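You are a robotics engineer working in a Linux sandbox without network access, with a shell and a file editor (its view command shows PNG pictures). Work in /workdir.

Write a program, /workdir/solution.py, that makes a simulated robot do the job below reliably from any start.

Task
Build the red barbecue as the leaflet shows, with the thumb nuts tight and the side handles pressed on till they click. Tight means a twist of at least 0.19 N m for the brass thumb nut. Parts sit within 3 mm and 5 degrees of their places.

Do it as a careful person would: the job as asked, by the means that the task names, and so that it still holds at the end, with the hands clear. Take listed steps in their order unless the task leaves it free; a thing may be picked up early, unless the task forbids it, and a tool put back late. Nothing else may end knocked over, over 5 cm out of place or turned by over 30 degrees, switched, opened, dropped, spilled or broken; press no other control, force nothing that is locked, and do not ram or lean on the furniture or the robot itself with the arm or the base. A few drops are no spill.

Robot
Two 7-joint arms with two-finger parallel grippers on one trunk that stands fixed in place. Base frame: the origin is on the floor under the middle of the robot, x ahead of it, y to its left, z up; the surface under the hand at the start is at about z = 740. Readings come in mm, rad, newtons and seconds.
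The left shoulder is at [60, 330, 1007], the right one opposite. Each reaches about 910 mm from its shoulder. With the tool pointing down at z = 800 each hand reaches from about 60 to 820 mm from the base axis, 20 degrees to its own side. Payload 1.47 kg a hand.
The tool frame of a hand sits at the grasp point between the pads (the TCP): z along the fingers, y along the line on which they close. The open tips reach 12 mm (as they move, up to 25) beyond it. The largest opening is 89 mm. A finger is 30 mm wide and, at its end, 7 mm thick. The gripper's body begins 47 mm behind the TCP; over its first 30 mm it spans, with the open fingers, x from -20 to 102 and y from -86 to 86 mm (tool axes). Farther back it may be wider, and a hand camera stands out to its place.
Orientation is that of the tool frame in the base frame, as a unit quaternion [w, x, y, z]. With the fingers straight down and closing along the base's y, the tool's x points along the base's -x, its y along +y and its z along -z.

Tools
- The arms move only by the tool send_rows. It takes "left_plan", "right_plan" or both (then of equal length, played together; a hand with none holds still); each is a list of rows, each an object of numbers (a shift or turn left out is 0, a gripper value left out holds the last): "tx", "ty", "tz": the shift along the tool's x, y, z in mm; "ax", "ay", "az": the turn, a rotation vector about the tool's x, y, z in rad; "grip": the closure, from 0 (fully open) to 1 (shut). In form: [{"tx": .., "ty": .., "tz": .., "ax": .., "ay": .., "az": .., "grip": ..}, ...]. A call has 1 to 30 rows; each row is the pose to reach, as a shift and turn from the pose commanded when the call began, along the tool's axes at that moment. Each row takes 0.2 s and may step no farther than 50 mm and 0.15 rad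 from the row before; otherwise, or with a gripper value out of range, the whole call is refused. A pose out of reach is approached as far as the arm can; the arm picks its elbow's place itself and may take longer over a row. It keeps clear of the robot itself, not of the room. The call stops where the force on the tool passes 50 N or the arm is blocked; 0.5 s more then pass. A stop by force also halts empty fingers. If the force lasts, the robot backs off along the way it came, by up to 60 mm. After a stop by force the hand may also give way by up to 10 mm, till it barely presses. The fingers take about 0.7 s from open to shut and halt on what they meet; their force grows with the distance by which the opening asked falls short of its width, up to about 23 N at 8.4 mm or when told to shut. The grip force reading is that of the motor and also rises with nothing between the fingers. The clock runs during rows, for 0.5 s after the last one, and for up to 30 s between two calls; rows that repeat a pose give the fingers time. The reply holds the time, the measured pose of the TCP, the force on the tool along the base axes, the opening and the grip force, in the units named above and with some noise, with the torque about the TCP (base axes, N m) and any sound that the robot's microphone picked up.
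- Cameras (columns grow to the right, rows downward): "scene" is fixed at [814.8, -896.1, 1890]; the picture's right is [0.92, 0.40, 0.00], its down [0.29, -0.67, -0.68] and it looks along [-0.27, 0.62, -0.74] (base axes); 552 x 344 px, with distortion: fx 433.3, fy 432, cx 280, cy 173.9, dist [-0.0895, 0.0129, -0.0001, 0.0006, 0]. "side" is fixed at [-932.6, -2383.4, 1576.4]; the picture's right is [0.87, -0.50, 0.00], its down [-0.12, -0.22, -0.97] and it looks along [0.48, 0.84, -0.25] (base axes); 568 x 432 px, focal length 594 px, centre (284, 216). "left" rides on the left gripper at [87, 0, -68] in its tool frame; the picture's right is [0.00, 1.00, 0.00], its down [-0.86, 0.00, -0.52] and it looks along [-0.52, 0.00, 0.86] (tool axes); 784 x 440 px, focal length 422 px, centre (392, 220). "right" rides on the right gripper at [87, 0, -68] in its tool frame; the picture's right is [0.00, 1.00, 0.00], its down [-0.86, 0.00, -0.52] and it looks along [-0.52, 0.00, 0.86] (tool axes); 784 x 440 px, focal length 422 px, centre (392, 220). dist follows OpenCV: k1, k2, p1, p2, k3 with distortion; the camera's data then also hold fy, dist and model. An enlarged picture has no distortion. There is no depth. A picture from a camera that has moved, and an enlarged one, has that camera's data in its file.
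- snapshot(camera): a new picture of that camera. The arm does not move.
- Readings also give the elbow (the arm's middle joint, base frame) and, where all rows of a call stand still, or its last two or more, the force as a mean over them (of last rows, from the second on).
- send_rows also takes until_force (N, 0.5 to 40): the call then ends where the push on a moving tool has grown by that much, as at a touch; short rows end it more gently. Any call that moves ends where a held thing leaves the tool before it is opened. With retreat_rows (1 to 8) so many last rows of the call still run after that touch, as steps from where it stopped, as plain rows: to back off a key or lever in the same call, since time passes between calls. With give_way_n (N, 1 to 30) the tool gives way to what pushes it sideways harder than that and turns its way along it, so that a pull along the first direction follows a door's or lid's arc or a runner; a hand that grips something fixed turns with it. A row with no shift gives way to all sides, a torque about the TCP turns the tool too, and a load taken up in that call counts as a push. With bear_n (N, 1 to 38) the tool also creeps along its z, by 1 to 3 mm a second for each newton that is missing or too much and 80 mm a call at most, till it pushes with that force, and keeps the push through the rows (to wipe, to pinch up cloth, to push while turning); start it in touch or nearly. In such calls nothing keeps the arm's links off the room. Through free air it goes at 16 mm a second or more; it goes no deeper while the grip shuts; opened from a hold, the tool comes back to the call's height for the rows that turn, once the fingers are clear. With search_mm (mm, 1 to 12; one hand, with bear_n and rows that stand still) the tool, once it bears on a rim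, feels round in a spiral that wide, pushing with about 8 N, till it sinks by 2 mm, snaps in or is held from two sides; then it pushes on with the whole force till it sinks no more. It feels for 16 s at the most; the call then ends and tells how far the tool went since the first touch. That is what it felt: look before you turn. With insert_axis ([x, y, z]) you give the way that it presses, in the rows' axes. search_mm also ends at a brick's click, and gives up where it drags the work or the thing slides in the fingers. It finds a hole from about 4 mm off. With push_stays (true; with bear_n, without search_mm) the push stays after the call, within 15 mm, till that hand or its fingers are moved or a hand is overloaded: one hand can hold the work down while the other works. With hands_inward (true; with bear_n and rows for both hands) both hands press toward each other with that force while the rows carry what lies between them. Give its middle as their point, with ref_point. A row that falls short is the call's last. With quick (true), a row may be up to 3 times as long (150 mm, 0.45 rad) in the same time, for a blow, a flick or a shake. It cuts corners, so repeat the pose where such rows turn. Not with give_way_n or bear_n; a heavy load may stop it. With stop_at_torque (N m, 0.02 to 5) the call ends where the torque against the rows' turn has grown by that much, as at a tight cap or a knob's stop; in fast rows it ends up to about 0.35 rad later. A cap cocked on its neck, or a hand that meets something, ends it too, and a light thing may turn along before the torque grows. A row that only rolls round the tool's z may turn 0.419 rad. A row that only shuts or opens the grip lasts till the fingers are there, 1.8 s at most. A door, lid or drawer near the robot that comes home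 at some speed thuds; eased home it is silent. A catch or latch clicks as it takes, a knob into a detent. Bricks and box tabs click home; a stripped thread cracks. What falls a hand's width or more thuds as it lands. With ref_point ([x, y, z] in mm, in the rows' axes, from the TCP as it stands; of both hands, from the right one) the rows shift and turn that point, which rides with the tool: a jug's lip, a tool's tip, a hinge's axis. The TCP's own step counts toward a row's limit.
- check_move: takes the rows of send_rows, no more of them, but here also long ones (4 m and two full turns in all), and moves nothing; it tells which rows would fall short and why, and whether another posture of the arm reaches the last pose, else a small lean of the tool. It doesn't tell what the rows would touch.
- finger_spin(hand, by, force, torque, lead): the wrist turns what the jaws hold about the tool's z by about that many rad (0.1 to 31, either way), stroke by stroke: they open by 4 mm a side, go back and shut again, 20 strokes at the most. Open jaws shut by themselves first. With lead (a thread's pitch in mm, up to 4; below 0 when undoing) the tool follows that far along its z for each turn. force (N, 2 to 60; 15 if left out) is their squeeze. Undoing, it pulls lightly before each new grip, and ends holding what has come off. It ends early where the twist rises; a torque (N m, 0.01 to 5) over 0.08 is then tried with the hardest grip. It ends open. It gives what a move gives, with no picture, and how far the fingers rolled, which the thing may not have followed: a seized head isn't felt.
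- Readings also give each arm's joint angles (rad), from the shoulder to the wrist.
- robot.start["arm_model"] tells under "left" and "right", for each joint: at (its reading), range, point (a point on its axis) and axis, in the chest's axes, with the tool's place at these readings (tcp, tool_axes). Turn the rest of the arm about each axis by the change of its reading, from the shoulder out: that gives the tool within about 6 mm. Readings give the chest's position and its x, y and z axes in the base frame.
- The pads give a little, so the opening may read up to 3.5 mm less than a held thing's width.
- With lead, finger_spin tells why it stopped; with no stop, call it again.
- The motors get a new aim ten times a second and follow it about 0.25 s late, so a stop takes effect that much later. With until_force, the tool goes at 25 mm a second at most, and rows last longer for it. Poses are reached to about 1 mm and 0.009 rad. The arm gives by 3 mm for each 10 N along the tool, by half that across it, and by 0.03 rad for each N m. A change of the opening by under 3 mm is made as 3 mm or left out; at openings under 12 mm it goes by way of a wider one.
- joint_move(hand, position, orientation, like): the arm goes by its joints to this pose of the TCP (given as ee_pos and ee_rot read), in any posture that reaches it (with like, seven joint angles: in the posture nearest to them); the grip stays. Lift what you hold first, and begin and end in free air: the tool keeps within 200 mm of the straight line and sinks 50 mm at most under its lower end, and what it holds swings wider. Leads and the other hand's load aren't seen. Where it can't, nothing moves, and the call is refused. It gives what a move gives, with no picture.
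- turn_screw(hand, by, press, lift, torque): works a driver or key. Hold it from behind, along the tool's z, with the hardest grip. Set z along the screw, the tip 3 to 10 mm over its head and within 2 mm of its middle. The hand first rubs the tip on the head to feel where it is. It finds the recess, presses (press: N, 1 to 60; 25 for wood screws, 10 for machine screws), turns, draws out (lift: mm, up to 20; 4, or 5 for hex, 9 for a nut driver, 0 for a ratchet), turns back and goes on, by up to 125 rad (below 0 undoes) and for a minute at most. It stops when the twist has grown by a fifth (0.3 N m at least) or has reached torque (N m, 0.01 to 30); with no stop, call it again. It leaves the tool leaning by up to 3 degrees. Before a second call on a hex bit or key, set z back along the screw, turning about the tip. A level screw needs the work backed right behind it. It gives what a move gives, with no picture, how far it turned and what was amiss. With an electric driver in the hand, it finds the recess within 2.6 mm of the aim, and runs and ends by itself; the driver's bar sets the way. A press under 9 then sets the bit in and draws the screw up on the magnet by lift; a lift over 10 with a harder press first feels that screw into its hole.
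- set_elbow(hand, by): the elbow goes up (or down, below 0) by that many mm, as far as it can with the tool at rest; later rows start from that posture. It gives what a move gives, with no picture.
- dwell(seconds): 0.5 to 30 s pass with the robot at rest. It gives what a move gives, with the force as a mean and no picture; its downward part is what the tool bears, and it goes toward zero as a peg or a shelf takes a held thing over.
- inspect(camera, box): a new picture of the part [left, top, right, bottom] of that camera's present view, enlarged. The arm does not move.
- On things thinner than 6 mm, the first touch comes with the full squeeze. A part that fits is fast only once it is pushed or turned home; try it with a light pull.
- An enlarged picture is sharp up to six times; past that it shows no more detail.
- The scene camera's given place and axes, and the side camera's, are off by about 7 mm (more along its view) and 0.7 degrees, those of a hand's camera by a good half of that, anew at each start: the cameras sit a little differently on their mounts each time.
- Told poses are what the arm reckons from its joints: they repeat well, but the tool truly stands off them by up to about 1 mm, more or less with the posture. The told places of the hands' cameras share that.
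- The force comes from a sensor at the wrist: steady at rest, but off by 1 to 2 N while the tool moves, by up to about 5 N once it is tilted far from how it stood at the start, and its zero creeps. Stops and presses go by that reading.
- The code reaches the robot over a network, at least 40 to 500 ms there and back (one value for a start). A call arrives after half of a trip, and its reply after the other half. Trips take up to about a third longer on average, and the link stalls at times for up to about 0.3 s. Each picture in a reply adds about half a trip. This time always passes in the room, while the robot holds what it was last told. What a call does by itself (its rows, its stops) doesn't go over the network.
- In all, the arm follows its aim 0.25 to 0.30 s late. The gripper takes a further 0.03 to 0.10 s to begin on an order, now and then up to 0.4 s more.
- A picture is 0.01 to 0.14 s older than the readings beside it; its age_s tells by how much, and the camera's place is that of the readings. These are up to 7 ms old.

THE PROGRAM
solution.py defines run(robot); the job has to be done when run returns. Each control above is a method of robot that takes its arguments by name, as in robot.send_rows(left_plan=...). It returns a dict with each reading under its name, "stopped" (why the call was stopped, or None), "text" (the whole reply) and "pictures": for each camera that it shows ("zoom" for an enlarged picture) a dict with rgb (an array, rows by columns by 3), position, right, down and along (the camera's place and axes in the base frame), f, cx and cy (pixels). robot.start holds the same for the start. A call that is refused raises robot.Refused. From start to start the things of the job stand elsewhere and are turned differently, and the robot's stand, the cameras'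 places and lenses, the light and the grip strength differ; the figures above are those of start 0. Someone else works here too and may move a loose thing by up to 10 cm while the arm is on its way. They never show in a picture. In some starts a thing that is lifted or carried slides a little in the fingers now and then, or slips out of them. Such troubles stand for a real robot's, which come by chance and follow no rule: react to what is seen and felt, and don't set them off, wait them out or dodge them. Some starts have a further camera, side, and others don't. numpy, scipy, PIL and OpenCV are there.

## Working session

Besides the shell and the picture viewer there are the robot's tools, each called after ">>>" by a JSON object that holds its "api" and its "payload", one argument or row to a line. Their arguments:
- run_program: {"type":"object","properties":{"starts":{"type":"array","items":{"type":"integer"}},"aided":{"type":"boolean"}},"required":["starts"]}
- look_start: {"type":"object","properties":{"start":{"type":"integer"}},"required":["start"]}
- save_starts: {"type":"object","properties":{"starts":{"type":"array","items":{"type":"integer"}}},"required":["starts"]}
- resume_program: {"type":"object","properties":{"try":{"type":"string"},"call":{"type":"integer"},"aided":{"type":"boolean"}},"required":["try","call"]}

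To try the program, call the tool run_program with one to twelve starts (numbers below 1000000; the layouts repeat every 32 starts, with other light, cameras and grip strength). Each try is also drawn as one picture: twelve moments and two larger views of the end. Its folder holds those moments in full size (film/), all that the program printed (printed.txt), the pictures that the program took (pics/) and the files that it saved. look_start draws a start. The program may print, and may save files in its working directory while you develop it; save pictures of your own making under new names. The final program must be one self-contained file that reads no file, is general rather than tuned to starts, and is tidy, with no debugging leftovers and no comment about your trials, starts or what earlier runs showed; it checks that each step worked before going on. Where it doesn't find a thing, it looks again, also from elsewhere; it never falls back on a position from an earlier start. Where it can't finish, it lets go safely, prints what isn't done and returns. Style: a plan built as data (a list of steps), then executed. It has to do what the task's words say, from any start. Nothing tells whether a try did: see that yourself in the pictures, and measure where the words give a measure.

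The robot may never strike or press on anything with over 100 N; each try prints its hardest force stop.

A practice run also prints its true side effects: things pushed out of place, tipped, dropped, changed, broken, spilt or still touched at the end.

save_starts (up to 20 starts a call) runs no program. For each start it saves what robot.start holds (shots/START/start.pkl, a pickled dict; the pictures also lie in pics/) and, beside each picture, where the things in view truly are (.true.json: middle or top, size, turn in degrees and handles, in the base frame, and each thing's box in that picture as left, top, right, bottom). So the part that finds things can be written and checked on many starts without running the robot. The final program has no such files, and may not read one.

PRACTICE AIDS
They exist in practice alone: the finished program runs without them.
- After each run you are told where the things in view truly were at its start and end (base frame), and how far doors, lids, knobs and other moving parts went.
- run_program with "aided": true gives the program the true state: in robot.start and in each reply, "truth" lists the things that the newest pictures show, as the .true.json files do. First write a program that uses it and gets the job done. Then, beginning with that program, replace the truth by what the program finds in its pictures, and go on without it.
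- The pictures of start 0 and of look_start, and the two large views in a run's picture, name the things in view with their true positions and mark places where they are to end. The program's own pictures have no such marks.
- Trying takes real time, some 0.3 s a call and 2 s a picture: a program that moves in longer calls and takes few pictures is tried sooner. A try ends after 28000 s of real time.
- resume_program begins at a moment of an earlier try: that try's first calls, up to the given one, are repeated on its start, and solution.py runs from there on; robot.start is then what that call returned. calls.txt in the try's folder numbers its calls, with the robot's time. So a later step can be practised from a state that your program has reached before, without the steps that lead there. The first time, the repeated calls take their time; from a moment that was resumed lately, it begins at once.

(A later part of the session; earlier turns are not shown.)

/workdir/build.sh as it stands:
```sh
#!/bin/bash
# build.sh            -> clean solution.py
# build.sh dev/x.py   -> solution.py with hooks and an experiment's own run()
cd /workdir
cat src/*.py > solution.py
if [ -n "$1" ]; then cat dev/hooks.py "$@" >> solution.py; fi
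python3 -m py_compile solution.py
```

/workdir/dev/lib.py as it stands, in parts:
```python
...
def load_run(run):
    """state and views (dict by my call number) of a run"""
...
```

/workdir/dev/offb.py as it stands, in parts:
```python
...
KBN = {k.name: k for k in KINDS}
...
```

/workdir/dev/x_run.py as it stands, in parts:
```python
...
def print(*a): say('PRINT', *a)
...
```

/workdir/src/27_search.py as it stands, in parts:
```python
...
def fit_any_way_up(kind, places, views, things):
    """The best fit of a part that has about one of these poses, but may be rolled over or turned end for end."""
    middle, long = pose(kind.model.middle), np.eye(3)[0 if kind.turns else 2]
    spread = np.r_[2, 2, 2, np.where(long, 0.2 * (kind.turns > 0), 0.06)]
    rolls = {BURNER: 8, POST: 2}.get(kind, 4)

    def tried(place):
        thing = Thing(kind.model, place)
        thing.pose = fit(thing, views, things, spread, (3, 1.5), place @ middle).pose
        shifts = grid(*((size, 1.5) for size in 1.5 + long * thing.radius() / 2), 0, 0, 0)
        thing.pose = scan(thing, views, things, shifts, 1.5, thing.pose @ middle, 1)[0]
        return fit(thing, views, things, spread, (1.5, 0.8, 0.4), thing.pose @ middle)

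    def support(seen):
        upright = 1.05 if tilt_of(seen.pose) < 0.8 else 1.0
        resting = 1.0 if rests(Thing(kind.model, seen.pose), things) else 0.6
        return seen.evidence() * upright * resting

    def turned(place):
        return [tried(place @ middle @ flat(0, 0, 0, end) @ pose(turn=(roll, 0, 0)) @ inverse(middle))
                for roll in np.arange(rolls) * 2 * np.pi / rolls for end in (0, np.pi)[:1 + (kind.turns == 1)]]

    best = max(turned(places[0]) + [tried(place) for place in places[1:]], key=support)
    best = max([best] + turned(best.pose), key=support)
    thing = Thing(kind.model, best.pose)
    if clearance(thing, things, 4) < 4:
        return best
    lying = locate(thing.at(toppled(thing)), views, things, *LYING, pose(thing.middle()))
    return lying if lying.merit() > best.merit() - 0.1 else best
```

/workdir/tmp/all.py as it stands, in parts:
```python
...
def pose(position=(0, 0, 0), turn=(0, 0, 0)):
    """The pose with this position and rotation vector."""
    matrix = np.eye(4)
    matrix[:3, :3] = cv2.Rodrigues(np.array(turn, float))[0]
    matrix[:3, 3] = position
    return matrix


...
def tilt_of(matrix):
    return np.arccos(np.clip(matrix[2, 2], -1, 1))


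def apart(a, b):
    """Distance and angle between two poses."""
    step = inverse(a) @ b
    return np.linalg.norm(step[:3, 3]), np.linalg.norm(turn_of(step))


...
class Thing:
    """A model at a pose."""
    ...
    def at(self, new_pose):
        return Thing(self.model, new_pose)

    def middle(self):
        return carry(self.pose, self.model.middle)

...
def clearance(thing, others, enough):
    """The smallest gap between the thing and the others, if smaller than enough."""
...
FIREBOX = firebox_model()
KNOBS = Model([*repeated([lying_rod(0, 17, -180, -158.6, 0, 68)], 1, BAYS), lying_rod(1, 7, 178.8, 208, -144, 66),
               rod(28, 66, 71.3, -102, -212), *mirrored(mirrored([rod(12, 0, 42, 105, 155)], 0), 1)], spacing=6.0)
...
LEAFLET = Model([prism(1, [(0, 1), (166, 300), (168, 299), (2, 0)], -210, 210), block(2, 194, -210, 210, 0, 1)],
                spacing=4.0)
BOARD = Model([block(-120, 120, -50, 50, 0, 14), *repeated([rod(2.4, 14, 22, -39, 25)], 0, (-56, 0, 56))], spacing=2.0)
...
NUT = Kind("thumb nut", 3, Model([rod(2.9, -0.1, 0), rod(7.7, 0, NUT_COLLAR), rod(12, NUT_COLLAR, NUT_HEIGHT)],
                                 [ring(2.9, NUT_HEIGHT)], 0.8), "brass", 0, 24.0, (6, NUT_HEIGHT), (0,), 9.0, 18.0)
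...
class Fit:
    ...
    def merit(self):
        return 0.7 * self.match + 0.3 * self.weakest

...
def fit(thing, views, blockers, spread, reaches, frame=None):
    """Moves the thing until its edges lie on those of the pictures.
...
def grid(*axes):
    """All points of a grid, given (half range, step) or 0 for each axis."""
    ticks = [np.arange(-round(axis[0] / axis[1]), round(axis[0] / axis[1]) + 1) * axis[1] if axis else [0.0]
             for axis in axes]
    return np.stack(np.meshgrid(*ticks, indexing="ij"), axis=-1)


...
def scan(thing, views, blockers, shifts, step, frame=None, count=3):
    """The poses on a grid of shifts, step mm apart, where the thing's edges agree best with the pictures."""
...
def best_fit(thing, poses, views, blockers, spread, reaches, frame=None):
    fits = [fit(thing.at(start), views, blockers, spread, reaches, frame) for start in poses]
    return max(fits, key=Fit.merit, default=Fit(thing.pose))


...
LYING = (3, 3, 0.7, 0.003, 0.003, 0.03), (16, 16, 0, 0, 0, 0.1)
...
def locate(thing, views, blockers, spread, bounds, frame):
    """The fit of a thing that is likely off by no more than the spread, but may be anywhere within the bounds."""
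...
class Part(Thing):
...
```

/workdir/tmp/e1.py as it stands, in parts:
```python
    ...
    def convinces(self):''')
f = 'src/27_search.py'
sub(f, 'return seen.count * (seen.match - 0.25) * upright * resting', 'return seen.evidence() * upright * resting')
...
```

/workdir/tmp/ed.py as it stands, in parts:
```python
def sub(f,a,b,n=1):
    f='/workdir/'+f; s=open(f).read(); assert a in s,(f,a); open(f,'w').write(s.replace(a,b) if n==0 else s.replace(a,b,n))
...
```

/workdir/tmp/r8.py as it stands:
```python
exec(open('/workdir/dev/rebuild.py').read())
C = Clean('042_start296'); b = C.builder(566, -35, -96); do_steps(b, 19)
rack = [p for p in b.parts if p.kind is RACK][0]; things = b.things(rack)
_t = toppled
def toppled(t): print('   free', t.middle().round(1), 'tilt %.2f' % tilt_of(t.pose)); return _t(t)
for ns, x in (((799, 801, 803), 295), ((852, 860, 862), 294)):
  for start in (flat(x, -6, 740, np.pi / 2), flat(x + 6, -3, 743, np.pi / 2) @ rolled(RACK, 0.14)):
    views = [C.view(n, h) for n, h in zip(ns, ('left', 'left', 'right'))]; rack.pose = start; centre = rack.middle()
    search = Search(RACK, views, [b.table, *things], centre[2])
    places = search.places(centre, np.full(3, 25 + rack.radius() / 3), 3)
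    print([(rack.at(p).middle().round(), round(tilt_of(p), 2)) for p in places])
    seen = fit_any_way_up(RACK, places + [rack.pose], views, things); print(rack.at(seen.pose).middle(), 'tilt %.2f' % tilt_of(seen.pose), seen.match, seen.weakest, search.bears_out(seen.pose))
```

```bash
cd /workdir/tmp; cat > e2.py <<'E'
from ed import *
f = 'src/27_search.py'
sub(f, '''    lying = locate(thing.at(toppled(thing)), views, things, *LYING, pose(thing.middle()))
''', '''    thing.pose, frame = toppled(thing), pose(thing.middle())
    starts = [thing.pose] + scan(thing, views, things, grid((28, 2), (28, 2), 0, 0, 0, 0), 2.0, frame)
    lying = best_fit(thing, starts, views, things, LYING[0], (1.5, 0.8, 0.4), frame)
''')
E
python3 e2.py; cd ..; python3 tmp/r8.py | grep -v array
cat > tmp/r9.py <<'E'
exec(open('/workdir/dev/offb.py').read())
rows = []
for d in sorted(glob.glob('/workdir/runs/03[789]_*') + glob.glob('/workdir/runs/04[01]_*'))[int(sys.argv[1])::2]:
    S, W = load_run(os.path.basename(d))
    for c in S.get('confirms', []):
        kind = KBN[c['kind']]
        if kind is NUT or not c['ok']: continue
        views = [W[n] for n in c['ns']]
        for v, cam in zip(views, c['cams']): v.camera = cam
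        things = [Thing(FIREBOX, c['firebox']), Thing(KNOBS, c['firebox']), Thing(LEAFLET, S['leaflet']), Thing(BOARD, S['board'])] + [Part(KBN[n].model, T, KBN[n]) for n, T in c['known']]
        thing = Thing(kind.model, c['pose'])
        if clearance(thing, things, 4) < 4: continue
        best = fit(thing, views, things, (1, 1, 1, .03, .03, .03), (0.8, 0.4), thing.pose @ pose(kind.model.middle))
        old = thing.pose
        thing.pose, frame = toppled(thing), pose(thing.middle())
        starts = [thing.pose] + scan(thing, views, things, grid((28, 2), (28, 2), 0, 0, 0, 0), 2.0, frame)
        lying = best_fit(thing, starts, views, things, LYING[0], (1.5, 0.8, 0.4), frame)
        print(d[-12:], c['ns'][0], kind.name, 'tilt %.2f -> %.2f' % (tilt_of(old), tilt_of(lying.pose)), 'merit %.2f -> %.2f' % (best.merit(), lying.merit()), (thing.at(lying.pose).middle() - thing.at(old).middle()).round(1), 'turn %.2f' % apart(old, lying.pose)[1], flush=True)
E
(OMP_NUM_THREADS=1 python3 tmp/r9.py 0 > tmp/c0.txt 2>&1 &); OMP_NUM_THREADS=1 python3 tmp/r9.py 1 > tmp/c1.txt 2>&1; sleep 15; cat tmp/c0.txt tmp/c1.txt
```

```text
   free [295.   -6.  747.9] tilt 0.01
[294.99  -5.99 747.93] tilt 0.00 0.7503529928435564 0.685575430865749 True
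   free [295.   -6.  747.9] tilt 0.01
[294.99  -6.   747.93] tilt 0.00 0.7505137902259529 0.685972324525907 True
   free [288.4  -7.6 747.6] tilt 0.01
[275.43  -7.86 747.82] tilt 0.00 0.7334469906857422 0.6988996908274907 True
   free [301.3  -7.4 747.4] tilt 0.02
[275.43  -7.86 747.82] tilt 0.00 0.7332874857413688 0.6978562140667641 True
037_start251 487 heat tent tilt 0.00 -> 0.01 merit 0.51 -> 0.76 [0.  0.1 3.1] turn 0.01
038_start257 477 heat tent tilt 0.00 -> 0.00 merit 0.81 -> 0.81 [ 0.1 -0.   1.1] turn 0.00
038_start259 442 heat tent tilt 0.00 -> 0.00 merit 0.90 -> 0.90 [-0.  -0.   0.7] turn 0.00
038_start259 566 grate tilt 0.00 -> 0.00 merit 0.65 -> 0.65 [-0.  -0.  -0.2] turn 0.00
038_start264 457 heat tent tilt 0.00 -> 0.00 merit 0.75 -> 0.75 [-0.   0.   0.4] turn 0.00
038_start266 107 burner tilt 0.00 -> 0.00 merit 0.75 -> 0.75 [-0.  -0.1  0.7] turn 0.00
038_start266 568 grate tilt 0.00 -> 0.00 merit 0.68 -> 0.68 [-0.  -0.   0.5] turn 0.00
039_start270 591 grate tilt 0.00 -> 0.01 merit 0.57 -> 0.57 [-0.1 -0.1  0.1] turn 0.01
039_start272 421 flame channel tilt 0.00 -> 0.00 merit 0.64 -> 0.64 [ 0.1 -0.  -0.2] turn 0.00
039_start274 388 flame channel tilt 0.00 -> 0.00 merit 0.73 -> 0.73 [-0.  -0.   1.1] turn 0.00
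039_start274 594 grate tilt 0.00 -> 0.00 merit 0.60 -> 0.59 [0.  0.  0.1] turn 0.00
039_start276 434 flame channel tilt 0.00 -> 0.00 merit 0.67 -> 0.66 [0.1 0.  0.2] turn 0.00
039_start276 460 flame channel tilt 0.00 -> 0.00 merit 0.66 -> 0.65 [0.1 0.  0.7] turn 0.00
040_start278 541 grate tilt 0.00 -> 0.00 merit 0.58 -> 0.58 [0.  1.1 0.1] turn 0.00
040_start278 573 grate tilt 0.00 -> 0.00 merit 0.61 -> 0.61 [-0.   0.  -0.1] turn 0.00
040_start278 628 side handle tilt 0.05 -> 0.01 merit 0.61 -> 0.59 [-0.  -0.2  0.2] turn 0.04
040_start280 526 grate tilt 0.00 -> 0.00 merit 0.58 -> 0.58 [-0.   0.   0.7] turn 0.00
040_start284 79 burner tilt 2.04 -> 2.09 merit 0.70 -> 0.69 [-0.  -0.1  0.1] turn 0.05
040_start286 98 burner tilt 0.00 -> 0.00 merit 0.69 -> 0.69 [0.  0.  0.6] turn 0.00
040_start286 500 flame channel tilt 0.00 -> 0.00 merit 0.82 -> 0.82 [-0.   0.   0.7] turn 0.00
040_start286 792 rack post tilt 1.59 -> 1.57 merit 0.67 -> 0.68 [ 0.5 -0.   2.3] turn 0.06
040_start286 893 warming rack tilt 0.00 -> 0.00 merit 0.71 -> 0.71 [ 0.  -0.  -0.5] turn 0.00
041_start284 183 burner tilt 0.00 -> 0.00 merit 0.74 -> 0.73 [ 0.  -0.1  0.9] turn 0.00
037_start239 497 heat tent tilt 2.75 -> 2.75 merit 0.55 -> 0.55 [-0.  0.  0.] turn 0.00
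037_start239 632 grate tilt 0.00 -> 0.00 merit 0.66 -> 0.66 [-0.  -0.  -0.1] turn 0.00
037_start239 740 grease cup tilt 1.41 -> 1.41 merit 0.55 -> 0.55 [-0. -0. -0.] turn 0.05
037_start239 855 warming rack tilt 0.00 -> 0.01 merit 0.65 -> 0.65 [-0.1  0.  -0.6] turn 0.01
037_start252 107 burner tilt 0.00 -> 0.00 merit 0.59 -> 0.58 [0.  0.2 0.9] turn 0.00
037_start256 86 burner tilt 0.00 -> 0.00 merit 0.40 -> 0.50 [-0.  -0.2  2. ] turn 0.00
038_start258 100 burner tilt 0.00 -> 0.00 merit 0.74 -> 0.74 [-0.   0.   1.6] turn 0.00
038_start258 134 burner tilt 0.00 -> 0.00 merit 0.68 -> 0.69 [0.  0.1 1.4] turn 0.00
038_start258 169 burner tilt 0.00 -> 0.00 merit 0.70 -> 0.70 [0.  0.  1.7] turn 0.00
038_start258 672 grate tilt 0.00 -> 0.00 merit 0.67 -> 0.67 [-0.  -0.  -0.5] turn 0.00
038_start258 751 side handle tilt 3.12 -> 3.14 merit 0.69 -> 0.69 [ 0.  -0.  -0.1] turn 0.01
038_start258 851 grease cup tilt 0.00 -> 0.00 merit 0.55 -> 0.55 [0.3 0.1 0.1] turn 0.01
038_start258 882 grease cup tilt 1.41 -> 1.41 merit 0.52 -> 0.52 [ 0.  0. -0.] turn 0.07
038_start260 416 flame channel tilt 0.00 -> 0.00 merit 0.76 -> 0.76 [ 0.  -0.   0.2] turn 0.00
038_start260 520 heat tent tilt 0.00 -> 0.00 merit 0.81 -> 0.81 [-0.   0.   0.9] turn 0.00
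038_start260 553 heat tent tilt 0.00 -> 0.00 merit 0.69 -> 0.69 [-0.   0.   1.8] turn 0.00
038_start260 586 heat tent tilt 0.00 -> 0.00 merit 0.84 -> 0.84 [ 0.  -0.   0.6] turn 0.00
038_start260 619 heat tent tilt 0.00 -> 0.00 merit 0.89 -> 0.89 [-0.  -0.   0.5] turn 0.00
038_start260 650 heat tent tilt 0.00 -> 0.01 merit 0.63 -> 0.63 [-0.1 -0.   0.6] turn 0.01
038_start263 490 heat tent tilt 0.00 -> 0.00 merit 0.84 -> 0.84 [-0. -0.  1.] turn 0.00
038_start263 528 heat tent tilt 0.00 -> 0.00 merit 0.82 -> 0.82 [ 0.1 -0.   0.8] turn 0.00
038_start263 568 heat tent tilt 0.00 -> 0.00 merit 0.82 -> 0.82 [ 0. -0.  1.] turn 0.00
038_start263 744 grease cup tilt 0.00 -> 0.00 merit 0.65 -> 0.65 [ 0.1 -0.   0.8] turn 0.00
038_start267 77 burner tilt 0.00 -> 0.00 merit 0.63 -> 0.63 [0.  0.2 0.6] turn 0.00
038_start267 523 heat tent tilt 0.00 -> 0.00 merit 0.88 -> 0.88 [-0.  -0.   0.2] turn 0.00
039_start269 459 heat tent tilt 0.00 -> 0.00 merit 0.91 -> 0.91 [ 0.  -0.   0.9] turn 0.00
039_start271 571 grate tilt 0.00 -> 0.00 merit 0.62 -> 0.62 [-0.   0.  -0.1] turn 0.00
039_start271 680 side handle tilt 1.46 -> 1.49 merit 0.59 -> 0.60 [-0.1  0.3  0.1] turn 0.03
039_start271 725 side handle tilt 1.49 -> 1.49 merit 0.60 -> 0.60 [0. 0. 0.] turn 0.00
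039_start273 489 heat tent tilt 0.00 -> 0.00 merit 0.81 -> 0.81 [-0.   0.   1.1] turn 0.00
039_start273 665 grease cup tilt 1.40 -> 1.40 merit 0.58 -> 0.59 [-0.  0. -0.] turn 0.07
039_start273 699 grease cup tilt 3.13 -> 3.14 merit 0.57 -> 0.57 [-0.  0. -0.] turn 0.01
039_start273 728 grease cup tilt 3.14 -> 3.14 merit 0.58 -> 0.59 [-0.  0. -0.] turn 0.01
039_start273 761 grease cup tilt 3.14 -> 3.14 merit 0.61 -> 0.61 [-0. -0. -0.] turn 0.01
039_start273 790 grease cup tilt 3.14 -> 3.14 merit 0.57 -> 0.57 [ 0.  0. -0.] turn 0.00
039_start273 820 grease cup tilt 3.14 -> 3.14 merit 0.57 -> 0.58 [ 0. -0. -0.] turn 0.01
039_start273 848 grease cup tilt 3.14 -> 3.14 merit 0.58 -> 0.58 [-0.  0. -0.] turn 0.01
039_start273 878 grease cup tilt 3.14 -> 3.14 merit 0.48 -> 0.48 [ 0. -0. -0.] turn 0.01
039_start273 909 grease cup tilt 3.14 -> 3.14 merit 0.57 -> 0.57 [-0.  0. -0.] turn 0.01
039_start273 938 grease cup tilt 3.14 -> 3.14 merit 0.59 -> 0.59 [ 0.  0. -0.] turn 0.00
039_start273 970 grease cup tilt 3.14 -> 3.14 merit 0.57 -> 0.57 [ 0.  0. -0.] turn 0.02
039_start273 1000 grease cup tilt 3.14 -> 3.14 merit 0.58 -> 0.58 [ 0.  0. -0.] turn 0.00
039_start273 1031 grease cup tilt 3.14 -> 3.14 merit 0.60 -> 0.60 [-0.  0. -0.] turn 0.00
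039_start273 1062 grease cup tilt 3.14 -> 3.14 merit 0.60 -> 0.60 [-0.  0. -0.] turn 0.01
039_start273 1092 grease cup tilt 3.14 -> 3.14 merit 0.59 -> 0.59 [-0.  0. -0.] turn 0.00
039_start273 1125 grease cup tilt 3.14 -> 3.14 merit 0.59 -> 0.59 [-0.  0. -0.] turn 0.02
040_start279 443 heat tent tilt 0.00 -> 0.00 merit 0.73 -> 0.73 [ 0.  -0.   0.3] turn 0.00
```

```bash
cd /workdir; ./build.sh dev/x_run.py; cat tmp/cfg.py tmp/pre.txt; cat tmp/q6.py | head -30; (timeout 500 python3 tmp/q6.py 040_start281 2>&1 | tail -12); awk 'length > 120' src/*.py
```

```text
skip = lambda s: []
exec(open('/workdir/dev/lib.py').read())
import re
for d in sorted(sum([glob.glob(f'/workdir/runs/{p}*') for p in sys.argv[1:]], [])):
    run = os.path.basename(d); S, W = load_run(run); t0 = time.time(); k = 0
    for f in S['fits']:
        if not f['kind']: continue
        spread, bounds = f['doubt']; frame = f['frame']
        mv = lambda p: tw(inverse(frame) @ p @ inverse(f['start']) @ frame)
        if (np.abs(mv(f['pose']) / [1, 1, 1, 1e3, 1e3, 1e3]) < 2.5 * np.array(spread) + 1e-3).all(): continue
        S2 = dict(S, fits=[f]); t, views, bl, _ = replay(S2, W, f['ns'][0]); k += 1
        r = locate(t, views, bl, spread, bounds, frame); dd = apart(r.pose, f['pose'])
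        if dd[0] > 1.5 or dd[1] > 0.03: print(run, f['ns'], f['kind'], bounds, 'old', mv(f['pose']).round(1), 'new %.2f/%.2f' % (r.match, r.weakest), mv(r.pose).round(1), flush=True)
        W.clear()
    print(run, k, '%.0fs' % (time.time() - t0), flush=True)
040_start281 3 1s
```

>>> {"api": "run_program", "payload": {
  "starts": [298,299,300,301,302,303,304,305,306,307]
}}

```text
start 298: the program ran to its end; ended at 2344 s after 881 calls; force stops 0; side effects: none; picture: runs/044_start298/film.png
truly, at the start (base frame, mm): red firebox middle [514.0, 176.0, 796.0], turned -95.0 degrees; short burner tube middle [388.0, -110.0, 749.0], turned -98.0 degrees; short heat tent middle [530.0, -290.0, 750.0], turned 5.0 degrees; narrow iron grate middle [377.0, 517.0, 746.0], turned -94.0 degrees; short burner tube middle [357.0, -181.0, 749.0], turned -95.0 degrees; short heat tent middle [615.0, -261.0, 750.0], turned 0.0 degrees; narrow iron grate middle [330.0, 686.0, 746.0], turned -93.0 degrees; short burner tube middle [321.0, -242.0, 749.0], turned -85.0 degrees; short heat tent middle [783.0, -307.0, 750.0], turned -79.0 degrees; narrow iron grate middle [583.0, 590.0, 746.0], turned 2.0 degrees; flame channel middle [272.0, 422.0, 747.0], turned 9.0 degrees; rack post middle [439.0, -307.0, 806.0], turned -90.0 degrees; flame channel middle [201.0, -156.0, 747.0], turned 104.0 degrees; rack post middle [439.0, -357.0, 806.0], turned -90.0 degrees; warming rack middle [262.0, 171.0, 748.0], turned -82.0 degrees; grease cup middle [715.0, -152.0, 761.0], turned 48.0 degrees
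truly, at the end (base frame, mm): red firebox middle [520.0, 186.0, 796.0], turned -92.0 degrees; short burner tube middle [536.0, 313.0, 804.0], turned -92.0 degrees; short heat tent middle [532.0, 77.0, 830.0], turned -92.0 degrees; narrow iron grate middle [531.0, 76.0, 851.0], turned -92.0 degrees; short burner tube middle [526.0, 77.0, 804.0], turned -92.0 degrees; short heat tent middle [540.0, 313.0, 830.0], turned 88.0 degrees; narrow iron grate middle [540.0, 313.0, 851.0], turned -92.0 degrees; short burner tube middle [532.0, 195.0, 804.0], turned -92.0 degrees; short heat tent middle [536.0, 195.0, 830.0], turned -92.0 degrees; narrow iron grate middle [536.0, 195.0, 851.0], turned -92.0 degrees; flame channel middle [549.0, 254.0, 805.0], turned -92.0 degrees; rack post middle [654.0, 382.0, 876.0], turned -33.0 degrees; flame channel middle [545.0, 136.0, 805.0], turned -92.0 degrees; rack post middle [640.0, -1.0, 876.0], turned -61.0 degrees; warming rack middle [647.0, 191.0, 932.0], turned -92.0 degrees; grease cup middle [426.0, -13.0, 807.0], turned 121.0 degrees

start 299: the program ran to its end; ended at 1783 s after 725 calls; force stops 0; side effects: none; picture: runs/044_start299/film.png
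truly, at the start (base frame, mm): red firebox middle [510.0, 47.0, 796.0], turned -89.0 degrees; short burner tube middle [357.0, -222.0, 749.0], turned -94.0 degrees; short heat tent middle [539.0, -333.0, 750.0], turned 2.0 degrees; narrow iron grate middle [353.0, 398.0, 746.0], turned 79.0 degrees; short burner tube middle [367.0, -277.0, 749.0], turned -91.0 degrees; short heat tent middle [615.0, -361.0, 750.0], turned 0.0 degrees; narrow iron grate middle [361.0, 578.0, 746.0], turned 78.0 degrees; short burner tube middle [340.0, -336.0, 749.0], turned -89.0 degrees; short heat tent middle [780.0, -361.0, 750.0], turned -7.0 degrees; narrow iron grate middle [575.0, 466.0, 746.0], turned 2.0 degrees; flame channel middle [261.0, 296.0, 747.0], turned 180.0 degrees; rack post middle [426.0, -413.0, 806.0], turned -96.0 degrees; flame channel middle [259.0, -170.0, 747.0], turned 1.0 degrees; rack post middle [421.0, -463.0, 806.0], turned -96.0 degrees; warming rack middle [247.0, 60.0, 748.0], turned 100.0 degrees; grease cup middle [765.0, -187.0, 761.0], turned -15.0 degrees
truly, at the end (base frame, mm): red firebox middle [510.0, 48.0, 796.0], turned -89.0 degrees; short burner tube middle [520.0, 175.0, 804.0], turned -90.0 degrees; short heat tent middle [524.0, 175.0, 830.0], turned -89.0 degrees; narrow iron grate middle [526.0, -62.0, 851.0], turned 91.0 degrees; short burner tube middle [521.0, 57.0, 804.0], turned -90.0 degrees; short heat tent middle [525.0, 57.0, 830.0], turned 91.0 degrees; narrow iron grate middle [524.0, 175.0, 851.0], turned 91.0 degrees; short burner tube middle [522.0, -61.0, 804.0], turned -89.0 degrees; short heat tent middle [526.0, -61.0, 830.0], turned -90.0 degrees; narrow iron grate middle [525.0, 56.0, 851.0],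 turned -89.0 degrees; flame channel middle [536.0, 116.0, 805.0], turned -89.0 degrees; rack post middle [635.0, 250.0, 876.0], turned 30.0 degrees; flame channel middle [538.0, -2.0, 805.0], turned -90.0 degrees; rack post middle [638.0, -134.0, 876.0], turned -29.0 degrees; warming rack middle [636.0, 58.0, 931.0], turned 90.0 degrees; grease cup middle [425.0, -156.0, 807.0], turned -165.0 degrees

start 300: the program ran to its end; ended at 4002 s after 1555 calls; force stops 0; side effects: none; picture: runs/044_start300/film.png
truly, at the start (base frame, mm): red firebox middle [547.0, 80.0, 796.0], turned -91.0 degrees; short burner tube middle [336.0, -217.0, 749.0], turned -82.0 degrees; short heat tent middle [524.0, -414.0, 750.0], turned 179.0 degrees; narrow iron grate middle [368.0, 409.0, 746.0], turned -93.0 degrees; short burner tube middle [346.0, -278.0, 749.0], turned -90.0 degrees; short heat tent middle [615.0, -361.0, 750.0], turned 0.0 degrees; narrow iron grate middle [339.0, 554.0, 746.0], turned -87.0 degrees; short burner tube middle [340.0, -336.0, 749.0], turned -89.0 degrees; short heat tent middle [756.0, -486.0, 750.0], turned -29.0 degrees; narrow iron grate middle [579.0, 469.0, 746.0], turned 0.0 degrees; flame channel middle [344.0, 270.0, 747.0], turned 94.0 degrees; rack post middle [439.0, -407.0, 806.0], turned -90.0 degrees; flame channel middle [260.0, -149.0, 747.0], turned 18.0 degrees; rack post middle [439.0, -457.0, 806.0], turned -90.0 degrees; warming rack middle [241.0, 112.0, 748.0], turned -91.0 degrees; grease cup middle [701.0, -269.0, 761.0], turned 108.0 degrees
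truly, at the end (base frame, mm): red firebox middle [548.0, 80.0, 796.0], turned -91.0 degrees; short burner tube middle [561.0, 206.0, 804.0], turned -91.0 degrees; short heat tent middle [561.0, -29.0, 830.0], turned -91.0 degrees; narrow iron grate middle [560.0, -30.0, 851.0], turned -91.0 degrees; short burner tube middle [556.0, -29.0, 804.0], turned -91.0 degrees; short heat tent middle [565.0, 207.0, 830.0], turned 89.0 degrees; narrow iron grate middle [565.0, 206.0, 851.0], turned -91.0 degrees; short burner tube middle [558.0, 88.0, 804.0], turned -91.0 degrees; short heat tent middle [562.0, 89.0, 830.0], turned -91.0 degrees; narrow iron grate middle [562.0, 89.0, 851.0], turned -91.0 degrees; flame channel middle [573.0, 29.0, 805.0], turned 89.0 degrees; rack post middle [439.0, -407.0, 806.0], turned -90.0 degrees; flame channel middle [576.0, 147.0, 805.0], turned -91.0 degrees; rack post middle [439.0, -457.0, 806.0], turned -90.0 degrees; warming rack middle [241.0, 112.0, 748.0], turned -91.0 degrees; grease cup middle [724.0, -177.0, 769.0], turned 133.0 degrees

start 301: the program ran to its end; ended at 2047 s after 841 calls; force stops 0; side effects: none; picture: runs/044_start301/film.png
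truly, at the start (base frame, mm): red firebox middle [525.0, 117.0, 796.0], turned -92.0 degrees; short burner tube middle [318.0, -166.0, 749.0], turned 81.0 degrees; short heat tent middle [529.0, -311.0, 750.0], turned 1.0 degrees; narrow iron grate middle [336.0, 465.0, 746.0], turned -89.0 degrees; short burner tube middle [340.0, -226.0, 749.0], turned -90.0 degrees; short heat tent middle [850.0, -275.0, 750.0], turned 8.0 degrees; narrow iron grate middle [359.0, 624.0, 746.0], turned -100.0 degrees; short burner tube middle [306.0, -279.0, 749.0], turned -94.0 degrees; short heat tent middle [635.0, -286.0, 750.0], turned -161.0 degrees; narrow iron grate middle [575.0, 498.0, 746.0], turned 4.0 degrees; flame channel middle [267.0, 363.0, 747.0], turned -3.0 degrees; rack post middle [446.0, -351.0, 806.0], turned -83.0 degrees; flame channel middle [308.0, -97.0, 747.0], turned -6.0 degrees; rack post middle [452.0, -401.0, 806.0], turned -83.0 degrees; warming rack middle [271.0, 137.0, 748.0], turned -90.0 degrees; grease cup middle [749.0, -201.0, 761.0], turned 92.0 degrees
truly, at the end (base frame, mm): red firebox middle [525.0, 117.0, 796.0], turned -92.0 degrees; short burner tube middle [540.0, 243.0, 804.0], turned -92.0 degrees; short heat tent middle [541.0, 125.0, 830.0], turned -92.0 degrees; narrow iron grate middle [537.0, 7.0, 851.0], turned -92.0 degrees; short burner tube middle [532.0, 8.0, 804.0], turned -92.0 degrees; short heat tent middle [537.0, 7.0, 830.0], turned 88.0 degrees; narrow iron grate middle [544.0, 243.0, 851.0], turned -92.0 degrees; short burner tube middle [537.0, 125.0, 804.0], turned -92.0 degrees; short heat tent middle [543.0, 244.0, 830.0], turned -92.0 degrees; narrow iron grate middle [541.0, 125.0, 851.0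], turned -92.0 degrees; flame channel middle [551.0, 66.0, 805.0], turned 88.0 degrees; rack post middle [658.0, 314.0, 876.0], turned -15.0 degrees; flame channel middle [554.0, 184.0, 805.0], turned -92.0 degrees; rack post middle [646.0, -70.0, 876.0], turned -60.0 degrees; warming rack middle [652.0, 122.0, 932.0], turned -92.0 degrees; grease cup middle [432.0, -83.0, 807.0], turned 165.0 degrees

start 302: the program ran to its end; ended at 2986 s after 1106 calls; force stops 0; side effects: none; picture: runs/044_start302/film.png
truly, at the start (base frame, mm): red firebox middle [527.0, 193.0, 796.0], turned -90.0 degrees; short burner tube middle [398.0, -131.0, 749.0], turned -91.0 degrees; short heat tent middle [525.0, -319.0, 750.0], turned 176.0 degrees; narrow iron grate middle [375.0, 515.0, 746.0], turned -91.0 degrees; short burner tube middle [340.0, -176.0, 749.0], turned -90.0 degrees; short heat tent middle [616.0, -258.0, 750.0], turned 3.0 degrees; narrow iron grate middle [346.0, 672.0, 746.0], turned -104.0 degrees; short burner tube middle [348.0, -238.0, 749.0], turned -87.0 degrees; short heat tent middle [784.0, -248.0, 750.0], turned 39.0 degrees; narrow iron grate middle [593.0, 607.0, 746.0], turned 2.0 degrees; flame channel middle [265.0, 418.0, 747.0], turned 0.0 degrees; rack post middle [443.0, -328.0, 806.0], turned -96.0 degrees; flame channel middle [240.0, -95.0, 747.0], turned -102.0 degrees; rack post middle [437.0, -378.0, 806.0], turned -96.0 degrees; warming rack middle [252.0, 176.0, 748.0], turned -86.0 degrees; grease cup middle [742.0, -32.0, 761.0], turned -118.0 degrees
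truly, at the end (base frame, mm): red firebox middle [527.0, 193.0, 796.0], turned -90.0 degrees; short burner tube middle [537.0, 320.0, 804.0], turned -90.0 degrees; short heat tent middle [543.0, 85.0, 830.0], turned -90.0 degrees; narrow iron grate middle [542.0, 84.0, 851.0], turned -90.0 degrees; short burner tube middle [538.0, 201.0, 804.0], turned -90.0 degrees; short heat tent middle [542.0, 320.0, 830.0], turned 90.0 degrees; narrow iron grate middle [542.0, 202.0, 851.0], turned -90.0 degrees; short burner tube middle [538.0, 84.0, 804.0], turned -90.0 degrees; short heat tent middle [542.0, 202.0, 830.0], turned 90.0 degrees; narrow iron grate middle [542.0, 319.0, 851.0], turned -90.0 degrees; flame channel middle [554.0, 143.0, 805.0], turned -90.0 degrees; rack post middle [653.0, 395.0, 876.0], turned -31.0 degrees; flame channel middle [553.0, 261.0, 805.0], turned -90.0 degrees; rack post middle [655.0, 11.0, 876.0], turned -61.0 degrees; warming rack middle [654.0, 203.0, 932.0], turned -90.0 degrees; grease cup middle [441.0, -10.0, 807.0], turned -21.0 degrees

start 303: the program ran to its end; ended at 2062 s after 780 calls; force stops 0; side effects: none; picture: runs/044_start303/film.png
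truly, at the start (base frame, mm): red firebox middle [530.0, 78.0, 796.0], turned -87.0 degrees; short burner tube middle [314.0, -219.0, 749.0], turned -87.0 degrees; short heat tent middle [523.0, -340.0, 750.0], turned 0.0 degrees; narrow iron grate middle [362.0, 410.0, 746.0], turned -86.0 degrees; short burner tube middle [361.0, -283.0, 749.0], turned -94.0 degrees; short heat tent middle [615.0, -387.0, 750.0], turned 0.0 degrees; narrow iron grate middle [349.0, 549.0, 746.0], turned -91.0 degrees; short burner tube middle [340.0, -336.0, 749.0], turned -89.0 degrees; short heat tent middle [781.0, -445.0, 750.0], turned -104.0 degrees; narrow iron grate middle [578.0, 494.0, 746.0], turned -3.0 degrees; flame channel middle [276.0, 315.0, 747.0], turned 8.0 degrees; rack post middle [439.0, -407.0, 806.0], turned -90.0 degrees; flame channel middle [302.0, -158.0, 747.0], turned -4.0 degrees; rack post middle [439.0, -457.0, 806.0], turned -90.0 degrees; warming rack middle [300.0, 85.0, 748.0], turned -90.0 degrees; grease cup middle [780.0, -236.0, 761.0], turned -85.0 degrees
truly, at the end (base frame, mm): red firebox middle [530.0, 78.0, 796.0], turned -87.0 degrees; short burner tube middle [534.0, 206.0, 804.0], turned -87.0 degrees; short heat tent middle [539.0, 206.0, 830.0], turned -87.0 degrees; narrow iron grate middle [549.0, -29.0, 851.0], turned -87.0 degrees; short burner tube middle [541.0, 88.0, 804.0], turned -87.0 degrees; short heat tent middle [544.0, 88.0, 830.0], turned 93.0 degrees; narrow iron grate middle [538.0, 206.0, 851.0], turned -87.0 degrees; short burner tube middle [547.0, -29.0, 804.0], turned -87.0 degrees; short heat tent middle [551.0, -29.0, 830.0], turned -87.0 degrees; narrow iron grate middle [544.0, 88.0, 851.0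], turned -87.0 degrees; flame channel middle [553.0, 147.0, 805.0], turned 93.0 degrees; rack post middle [646.0, 286.0, 876.0], turned 64.0 degrees; flame channel middle [560.0, 30.0, 805.0], turned 93.0 degrees; rack post middle [666.0, -98.0, 876.0], turned -27.0 degrees; warming rack middle [655.0, 94.0, 931.0], turned 93.0 degrees; grease cup middle [454.0, -128.0, 807.0], turned -53.0 degrees

start 304: the program ran to its end; ended at 2932 s after 1092 calls; force stops 0; side effects: none; picture: runs/044_start304/film.png
truly, at the start (base frame, mm): red firebox middle [535.0, 111.0, 796.0], turned -91.0 degrees; short burner tube middle [377.0, -169.0, 749.0], turned -91.0 degrees; short heat tent middle [525.0, -279.0, 750.0], turned 1.0 degrees; narrow iron grate middle [343.0, 449.0, 746.0], turned -90.0 degrees; short burner tube middle [327.0, -261.0, 749.0], turned -84.0 degrees; short heat tent middle [612.0, -283.0, 750.0], turned -6.0 degrees; narrow iron grate middle [377.0, 607.0, 746.0], turned -94.0 degrees; short burner tube middle [600.0, -459.0, 749.0], turned 93.0 degrees; short heat tent middle [785.0, -295.0, 750.0], turned -104.0 degrees; narrow iron grate middle [624.0, 517.0, 746.0], turned 5.0 degrees; flame channel middle [355.0, 266.0, 747.0], turned -92.0 degrees; rack post middle [431.0, -344.0, 806.0], turned -92.0 degrees; flame channel middle [351.0, 0.0, 747.0], turned 81.0 degrees; rack post middle [429.0, -394.0, 806.0], turned -92.0 degrees; warming rack middle [259.0, 124.0, 748.0], turned -90.0 degrees; grease cup middle [779.0, -163.0, 761.0], turned 55.0 degrees
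truly, at the end (base frame, mm): red firebox middle [536.0, 111.0, 796.0], turned -91.0 degrees; short burner tube middle [548.0, 239.0, 804.0], turned -91.0 degrees; short heat tent middle [553.0, 237.0, 830.0], turned 89.0 degrees; narrow iron grate middle [549.0, 1.0, 851.0], turned -91.0 degrees; short burner tube middle [546.0, 120.0, 804.0], turned -91.0 degrees; short heat tent middle [551.0, 120.0, 830.0], turned -91.0 degrees; narrow iron grate middle [551.0, 119.0, 851.0], turned 89.0 degrees; short burner tube middle [544.0, 2.0, 804.0], turned -92.0 degrees; short heat tent middle [548.0, 1.0, 830.0], turned -91.0 degrees; narrow iron grate middle [554.0, 237.0, 851.0], turned -91.0 degrees; flame channel middle [564.0, 178.0, 805.0], turned 89.0 degrees; rack post middle [667.0, 309.0, 876.0], turned -154.0 degrees; flame channel middle [561.0, 60.0, 805.0], turned 89.0 degrees; rack post middle [658.0, -74.0, 876.0], turned -74.0 degrees; warming rack middle [663.0, 117.0, 931.0], turned -91.0 degrees; grease cup middle [444.0, -90.0, 807.0], turned 115.0 degrees

start 305: the program ran to its end; ended at 1983 s after 808 calls; force stops 0; side effects: none; picture: runs/044_start305/film.png
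truly, at the start (base frame, mm): red firebox middle [510.0, 144.0, 796.0], turned -88.0 degrees; short burner tube middle [547.0, -146.0, 749.0], turned -88.0 degrees; short heat tent middle [539.0, -298.0, 750.0], turned 2.0 degrees; narrow iron grate middle [353.0, 457.0, 746.0], turned -92.0 degrees; short burner tube middle [309.0, -144.0, 749.0], turned -81.0 degrees; short heat tent middle [622.0, -305.0, 750.0], turned 0.0 degrees; narrow iron grate middle [342.0, 642.0, 746.0], turned -91.0 degrees; short burner tube middle [379.0, -235.0, 749.0], turned -83.0 degrees; short heat tent middle [726.0, -412.0, 750.0], turned -11.0 degrees; narrow iron grate middle [579.0, 519.0, 746.0], turned 0.0 degrees; rack post middle [446.0, -368.0, 806.0], turned -94.0 degrees; flame channel middle [236.0, 157.0, 747.0], turned 87.0 degrees; rack post middle [443.0, -417.0, 806.0], turned -94.0 degrees; warming rack middle [300.0, 122.0, 748.0], turned 93.0 degrees; grease cup middle [835.0, -260.0, 761.0], turned 105.0 degrees; brass thumb nut middle [269.0, -395.0, 761.0], turned 119.0 degrees
truly, at the end (base frame, mm): red firebox middle [510.0, 144.0, 796.0], turned -88.0 degrees; short burner tube middle [521.0, 153.0, 804.0], turned -88.0 degrees; short heat tent middle [521.0, 272.0, 830.0], turned 92.0 degrees; narrow iron grate middle [529.0, 35.0, 851.0], turned -88.0 degrees; short burner tube middle [517.0, 271.0, 804.0], turned -88.0 degrees; short heat tent middle [524.0, 154.0, 830.0], turned -88.0 degrees; narrow iron grate middle [524.0, 153.0, 851.0], turned -88.0 degrees; short burner tube middle [524.0, 36.0, 804.0], turned -88.0 degrees; short heat tent middle [529.0, 36.0, 830.0], turned -88.0 degrees; narrow iron grate middle [521.0, 271.0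, 851.0], turned -88.0 degrees; flame channel middle [535.0, 213.0, 805.0], turned 92.0 degrees; rack post middle [630.0, 349.0, 876.0], turned -117.0 degrees; flame channel middle [539.0, 94.0, 805.0], turned 92.0 degrees; rack post middle [642.0, -35.0, 876.0], turned -44.0 degrees; warming rack middle [636.0, 157.0, 931.0], turned -88.0 degrees; grease cup middle [429.0, -62.0, 807.0], turned -178.0 degrees

start 306: the program ran to its end; ended at 2081 s after 889 calls; force stops 0; side effects: none; picture: runs/044_start306/film.png
truly, at the start (base frame, mm): red firebox middle [580.0, 136.0, 796.0], turned -86.0 degrees; short burner tube middle [430.0, -161.0, 749.0], turned -91.0 degrees; short heat tent middle [570.0, -335.0, 750.0], turned 6.0 degrees; narrow iron grate middle [400.0, 458.0, 746.0], turned -92.0 degrees; short burner tube middle [373.0, -221.0, 749.0], turned -85.0 degrees; short heat tent middle [691.0, -299.0, 750.0], turned 1.0 degrees; narrow iron grate middle [397.0, 595.0, 746.0], turned -88.0 degrees; short burner tube middle [390.0, -286.0, 749.0], turned -89.0 degrees; short heat tent middle [811.0, -272.0, 750.0], turned 10.0 degrees; narrow iron grate middle [670.0, 517.0, 746.0], turned 0.0 degrees; flame channel middle [309.0, 355.0, 747.0], turned -16.0 degrees; rack post middle [471.0, -345.0, 806.0], turned -88.0 degrees; flame channel middle [375.0, 19.0, 747.0], turned -107.0 degrees; rack post middle [473.0, -395.0, 806.0], turned -88.0 degrees; warming rack middle [297.0, 118.0, 748.0], turned -88.0 degrees; grease cup middle [615.0, -170.0, 761.0], turned -86.0 degrees
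truly, at the end (base frame, mm): red firebox middle [581.0, 136.0, 796.0], turned -86.0 degrees; short burner tube middle [584.0, 263.0, 804.0], turned -87.0 degrees; short heat tent middle [596.0, 146.0, 830.0], turned 94.0 degrees; narrow iron grate middle [602.0, 27.0, 851.0], turned -86.0 degrees; short burner tube middle [598.0, 28.0, 804.0], turned -86.0 degrees; short heat tent middle [587.0, 264.0, 830.0], turned -86.0 degrees; narrow iron grate middle [595.0, 146.0, 851.0], turned -86.0 degrees; short burner tube middle [591.0, 146.0, 804.0], turned -86.0 degrees; short heat tent middle [603.0, 28.0, 830.0], turned 93.0 degrees; narrow iron grate middle [588.0, 264.0, 851.0], turned 93.0 degrees; flame channel middle [604.0, 205.0, 805.0], turned 93.0 degrees; rack post middle [694.0, 344.0, 876.0], turned -26.0 degrees; flame channel middle [611.0, 87.0, 805.0], turned 93.0 degrees; rack post middle [719.0, -39.0, 876.0], turned -72.0 degrees; warming rack middle [707.0, 153.0, 931.0], turned 94.0 degrees; grease cup middle [506.0, -72.0, 807.0], turned -8.0 degrees

start 307: the program ran to its end; ended at 2210 s after 809 calls; force stops 0; side effects: tg nut2 is still touched; picture: runs/044_start307/film.png
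truly, at the start (base frame, mm): red firebox middle [627.0, -13.0, 796.0], turned -87.0 degrees; short burner tube middle [461.0, -317.0, 749.0], turned -87.0 degrees; short heat tent middle [639.0, -579.0, 750.0], turned 178.0 degrees; narrow iron grate middle [466.0, 306.0, 746.0], turned -91.0 degrees; short burner tube middle [470.0, -375.0, 749.0], turned -90.0 degrees; short heat tent middle [734.0, -386.0, 750.0], turned 9.0 degrees; narrow iron grate middle [475.0, 470.0, 746.0], turned -88.0 degrees; short burner tube middle [417.0, -440.0, 749.0], turned -89.0 degrees; short heat tent middle [888.0, -427.0, 750.0], turned 4.0 degrees; narrow iron grate middle [679.0, 369.0, 746.0], turned 0.0 degrees; flame channel middle [395.0, 210.0, 747.0], turned 4.0 degrees; rack post middle [539.0, -507.0, 806.0], turned -90.0 degrees; flame channel middle [369.0, -258.0, 747.0], turned -3.0 degrees; rack post middle [539.0, -557.0, 806.0], turned -90.0 degrees; warming rack middle [371.0, -18.0, 748.0], turned -89.0 degrees; grease cup middle [622.0, -337.0, 761.0], turned -2.0 degrees
truly, at the end (base frame, mm): red firebox middle [628.0, -13.0, 796.0], turned -87.0 degrees; short burner tube middle [632.0, 114.0, 804.0], turned -87.0 degrees; short heat tent middle [639.0, -579.0, 750.0], turned 178.0 degrees; narrow iron grate middle [466.0, 306.0, 746.0], turned -91.0 degrees; short burner tube middle [637.0, -4.0, 804.0], turned -88.0 degrees; short heat tent middle [734.0, -386.0, 750.0], turned 9.0 degrees; narrow iron grate middle [475.0, 470.0, 746.0], turned -88.0 degrees; short burner tube middle [644.0, -121.0, 805.0], turned -87.0 degrees; short heat tent middle [888.0, -427.0, 750.0], turned 4.0 degrees; narrow iron grate middle [679.0, 369.0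, 746.0], turned 0.0 degrees; flame channel middle [395.0, 210.0, 747.0], turned 4.0 degrees; rack post middle [539.0, -507.0, 806.0], turned -90.0 degrees; flame channel middle [369.0, -258.0, 747.0], turned -3.0 degrees; rack post middle [539.0, -557.0, 806.0], turned -90.0 degrees; warming rack middle [371.0, -18.0, 748.0], turned -89.0 degrees; grease cup middle [622.0, -337.0, 761.0], turned -2.0 degrees
```

```bash
cd /workdir; cat tmp/sum.sh tmp/seg.sh; tmp/sum.sh 044 170 22
```

```text
#!/bin/bash
# sum.sh RUN : troubles and ends of a batch
cd /workdir; for d in runs/$1*; do echo "## $d $(grep -h 'END\|memory' $d/dev.txt | sed 's/=== //' | tr '\n' ' ')"
awk '/=== STEP/{step=$4} /TROUBLE|PRINT (Stop|Not)|Traceback|Error|PASS|review lost \[\(|missing \[\(/{print step": "$0}' $d/dev.txt | sed 's/stopped in row/row/; s/; the commanded pose.*//; s/np.float64//g; s/array//g; s/  */ /g; s/=== TROUBLE/T/; s/ t [0-9]* cpu.*//; s/arm was stopped on its way//' | cut -c1-${2:-150} | head -${3:-25}; done
#!/bin/bash
# seg.sh RUN from to [all] : part of a dev log
cd /workdir; awk -F'[][]' -v a=$2 -v b=$3 '$2>=a && $2<=b' runs/$1*/dev.txt | grep -v "misfit [0-9][0-9][0-9]" | { [ -n "$4" ] && cat || grep -v "travel\|loc firebox"; } | sed 's/np.float64//g; s/array//g; s/  */ /g; s/\[ /[/g' | cut -c1-230
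## runs/044_start298 [875] END t 2335 cpu 224 real 2879 [877] memory 287 
8: [408] T the left : stopped (left hand): the held thing left the tool
10: [509] T the right arm has no clear way to [676. -62. 843.]
10: [541] T the right : stopped (right hand): the held thing left the tool
10: [563] WAY PASS right->left cost 2.25 from [598. -80. 755.] meet [ 452. -9. 1006.] to [531. 76. 821.]
10: [569] T the heat tent isn't where it should be
10: [593] WAY PASS right->left cost 2.82 from [596. -79. 759.] meet [ 452. -9. 1006.] to [531. 76. 821.]
10: [605] T the right : stopped (right hand): the held thing left the tool
## runs/044_start299 [723] END t 1775 cpu 177 real 2298 [725] memory 282 
## runs/044_start300 [1512] END t 3994 cpu 632 real 4592 [1513] memory 302 
5: [293] T the right : stopped (right hand): the held thing left the tool
16: [632] T the right : row 2 (right hand): the held thing left the tool
16: [676] T the firebox isn't where it was
16: [732] T the firebox isn't where it was
16: [782] T the firebox isn't where it was
16: [830] T the firebox isn't where it was
16: [880] T the firebox isn't where it was
16: [928] T the firebox isn't where it was
16: [988] T the firebox isn't where it was
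16: [1040] T the firebox isn't where it was
16: [1086] T the firebox isn't where it was
16: [1133] T the firebox isn't where it was
16: [1183] T the firebox isn't where it was
16: [1235] T the firebox isn't where it was
16: [1283] T the firebox isn't where it was
16: [1330] T the firebox isn't where it was
16: [1381] T the right arm was blocked
16: [1440] T the firebox isn't where it was
16: [1484] T the firebox isn't where it was
16: [1512] PRINT Stopping, because the grease cup wasn't fitted in many tries.
16: [1513] PRINT Not done: grease cup, left rack post, right rack post, warming rack.
## runs/044_start301 [836] END t 2040 cpu 196 real 2544 [838] memory 286 
0: [53] T the fingers met something on their way round the burner
5: [319] T the right : stopped (right hand): the held thing left the tool
5: [381] T the left : row 4 (left hand): the held thing left the tool
10: [563] T no hand can take a heat tent to its place
## runs/044_start302 [1099] END t 2977 cpu 376 real 3548 [1101] memory 279 
3: [163] T the left : row 5 (left hand): the held thing left the tool
4: [285] T the left : stopped (left hand): the held thing left the tool
5: [608] T the left : stopped (left hand): the held thing left the tool
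7: [762] T the left : stopped (left hand): the held thing left the tool
## runs/044_start303 [770] END t 2051 cpu 214 real 2585 [772] memory 295 
0: [65] T the fingers met something on their way round the burner
## runs/044_start304 [1088] END t 2924 cpu 429 real 3616 [1090] memory 290 
4: [248] T the left : row 5 (left hand): the held thing left the tool
5: [355] T no hand can take a thumb nut to its place
5: [370] T no hand can take a thumb nut to its place
5: [383] T no hand can take a thumb nut to its place
5: [396] T no hand can take a thumb nut to its place
5: [409] T no hand can take a thumb nut to its place
5: [422] T no hand can take a thumb nut to its place
5: [435] T no hand can take a thumb nut to its place
5: [448] T no hand can take a thumb nut to its place
5: [461] T no hand can take a thumb nut to its place
5: [474] T no hand can take a thumb nut to its place
5: [487] T no hand can take a thumb nut to its place
5: [528] T the right : stopped (right hand): the held thing left the tool
6: [623] T the left : row 7 (left hand): the held thing left the tool
17: [985] T the rack post doesn't go into its seat
## runs/044_start305 [802] END t 1976 cpu 206 real 2597 [804] memory 273 
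4: [224] T the thumb nut isn't where it should be
5: [340] T the right : row 3 (right hand): the held thing left the tool
5: [367] T the right : stopped (right hand): the held thing left the tool
## runs/044_start306 [887] END t 2073 cpu 193 real 2603 [889] memory 292 
1: [92] T the left : row 6 (left hand): the held thing left the tool
3: [196] T the left : row 5 (left hand): the held thing left the tool
6: [460] T the left : row 4 (left hand): the held thing left the tool
13: [662] T the grate doesn't come up
## runs/044_start307 [807] END t 2197 cpu 588 real 3250 [809] memory 418 
3: [146] T the right : stopped (right hand): the held thing left the tool
4: [256] T the right : row 2 (right hand): the held thing left the tool
4: [283] missing [('thumb nut', 1)]
4: [321] missing [('thumb nut', 1)]
4: [353] missing [('thumb nut', 1)]
4: [353] LOOKED AGAIN thumb nut missing [('thumb nut', 1)] cpu 140
5: [421] T no thumb nut is to be seen
5: [450] T no hand can take a thumb nut to its place
5: [465] T no hand can take a thumb nut to its place
5: [492] T no hand can take a thumb nut to its place
5: [509] T no hand can take a thumb nut to its place
5: [531] T no hand can take a thumb nut to its place
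5: [546] T no hand can take a thumb nut to its place
5: [561] T no hand can take a thumb nut to its place
5: [582] T no hand can take a thumb nut to its place
5: [603] T no hand can take a thumb nut to its place
5: [632] missing [('thumb nut', 1)]
5: [658] missing [('thumb nut', 1)]
5: [686] missing [('thumb nut', 1)]
5: [686] LOOKED AGAIN thumb nut missing [('thumb nut', 1)] cpu 520
5: [686] T no thumb nut is to be seen
5: [713] T no hand can take a thumb nut to its place
```

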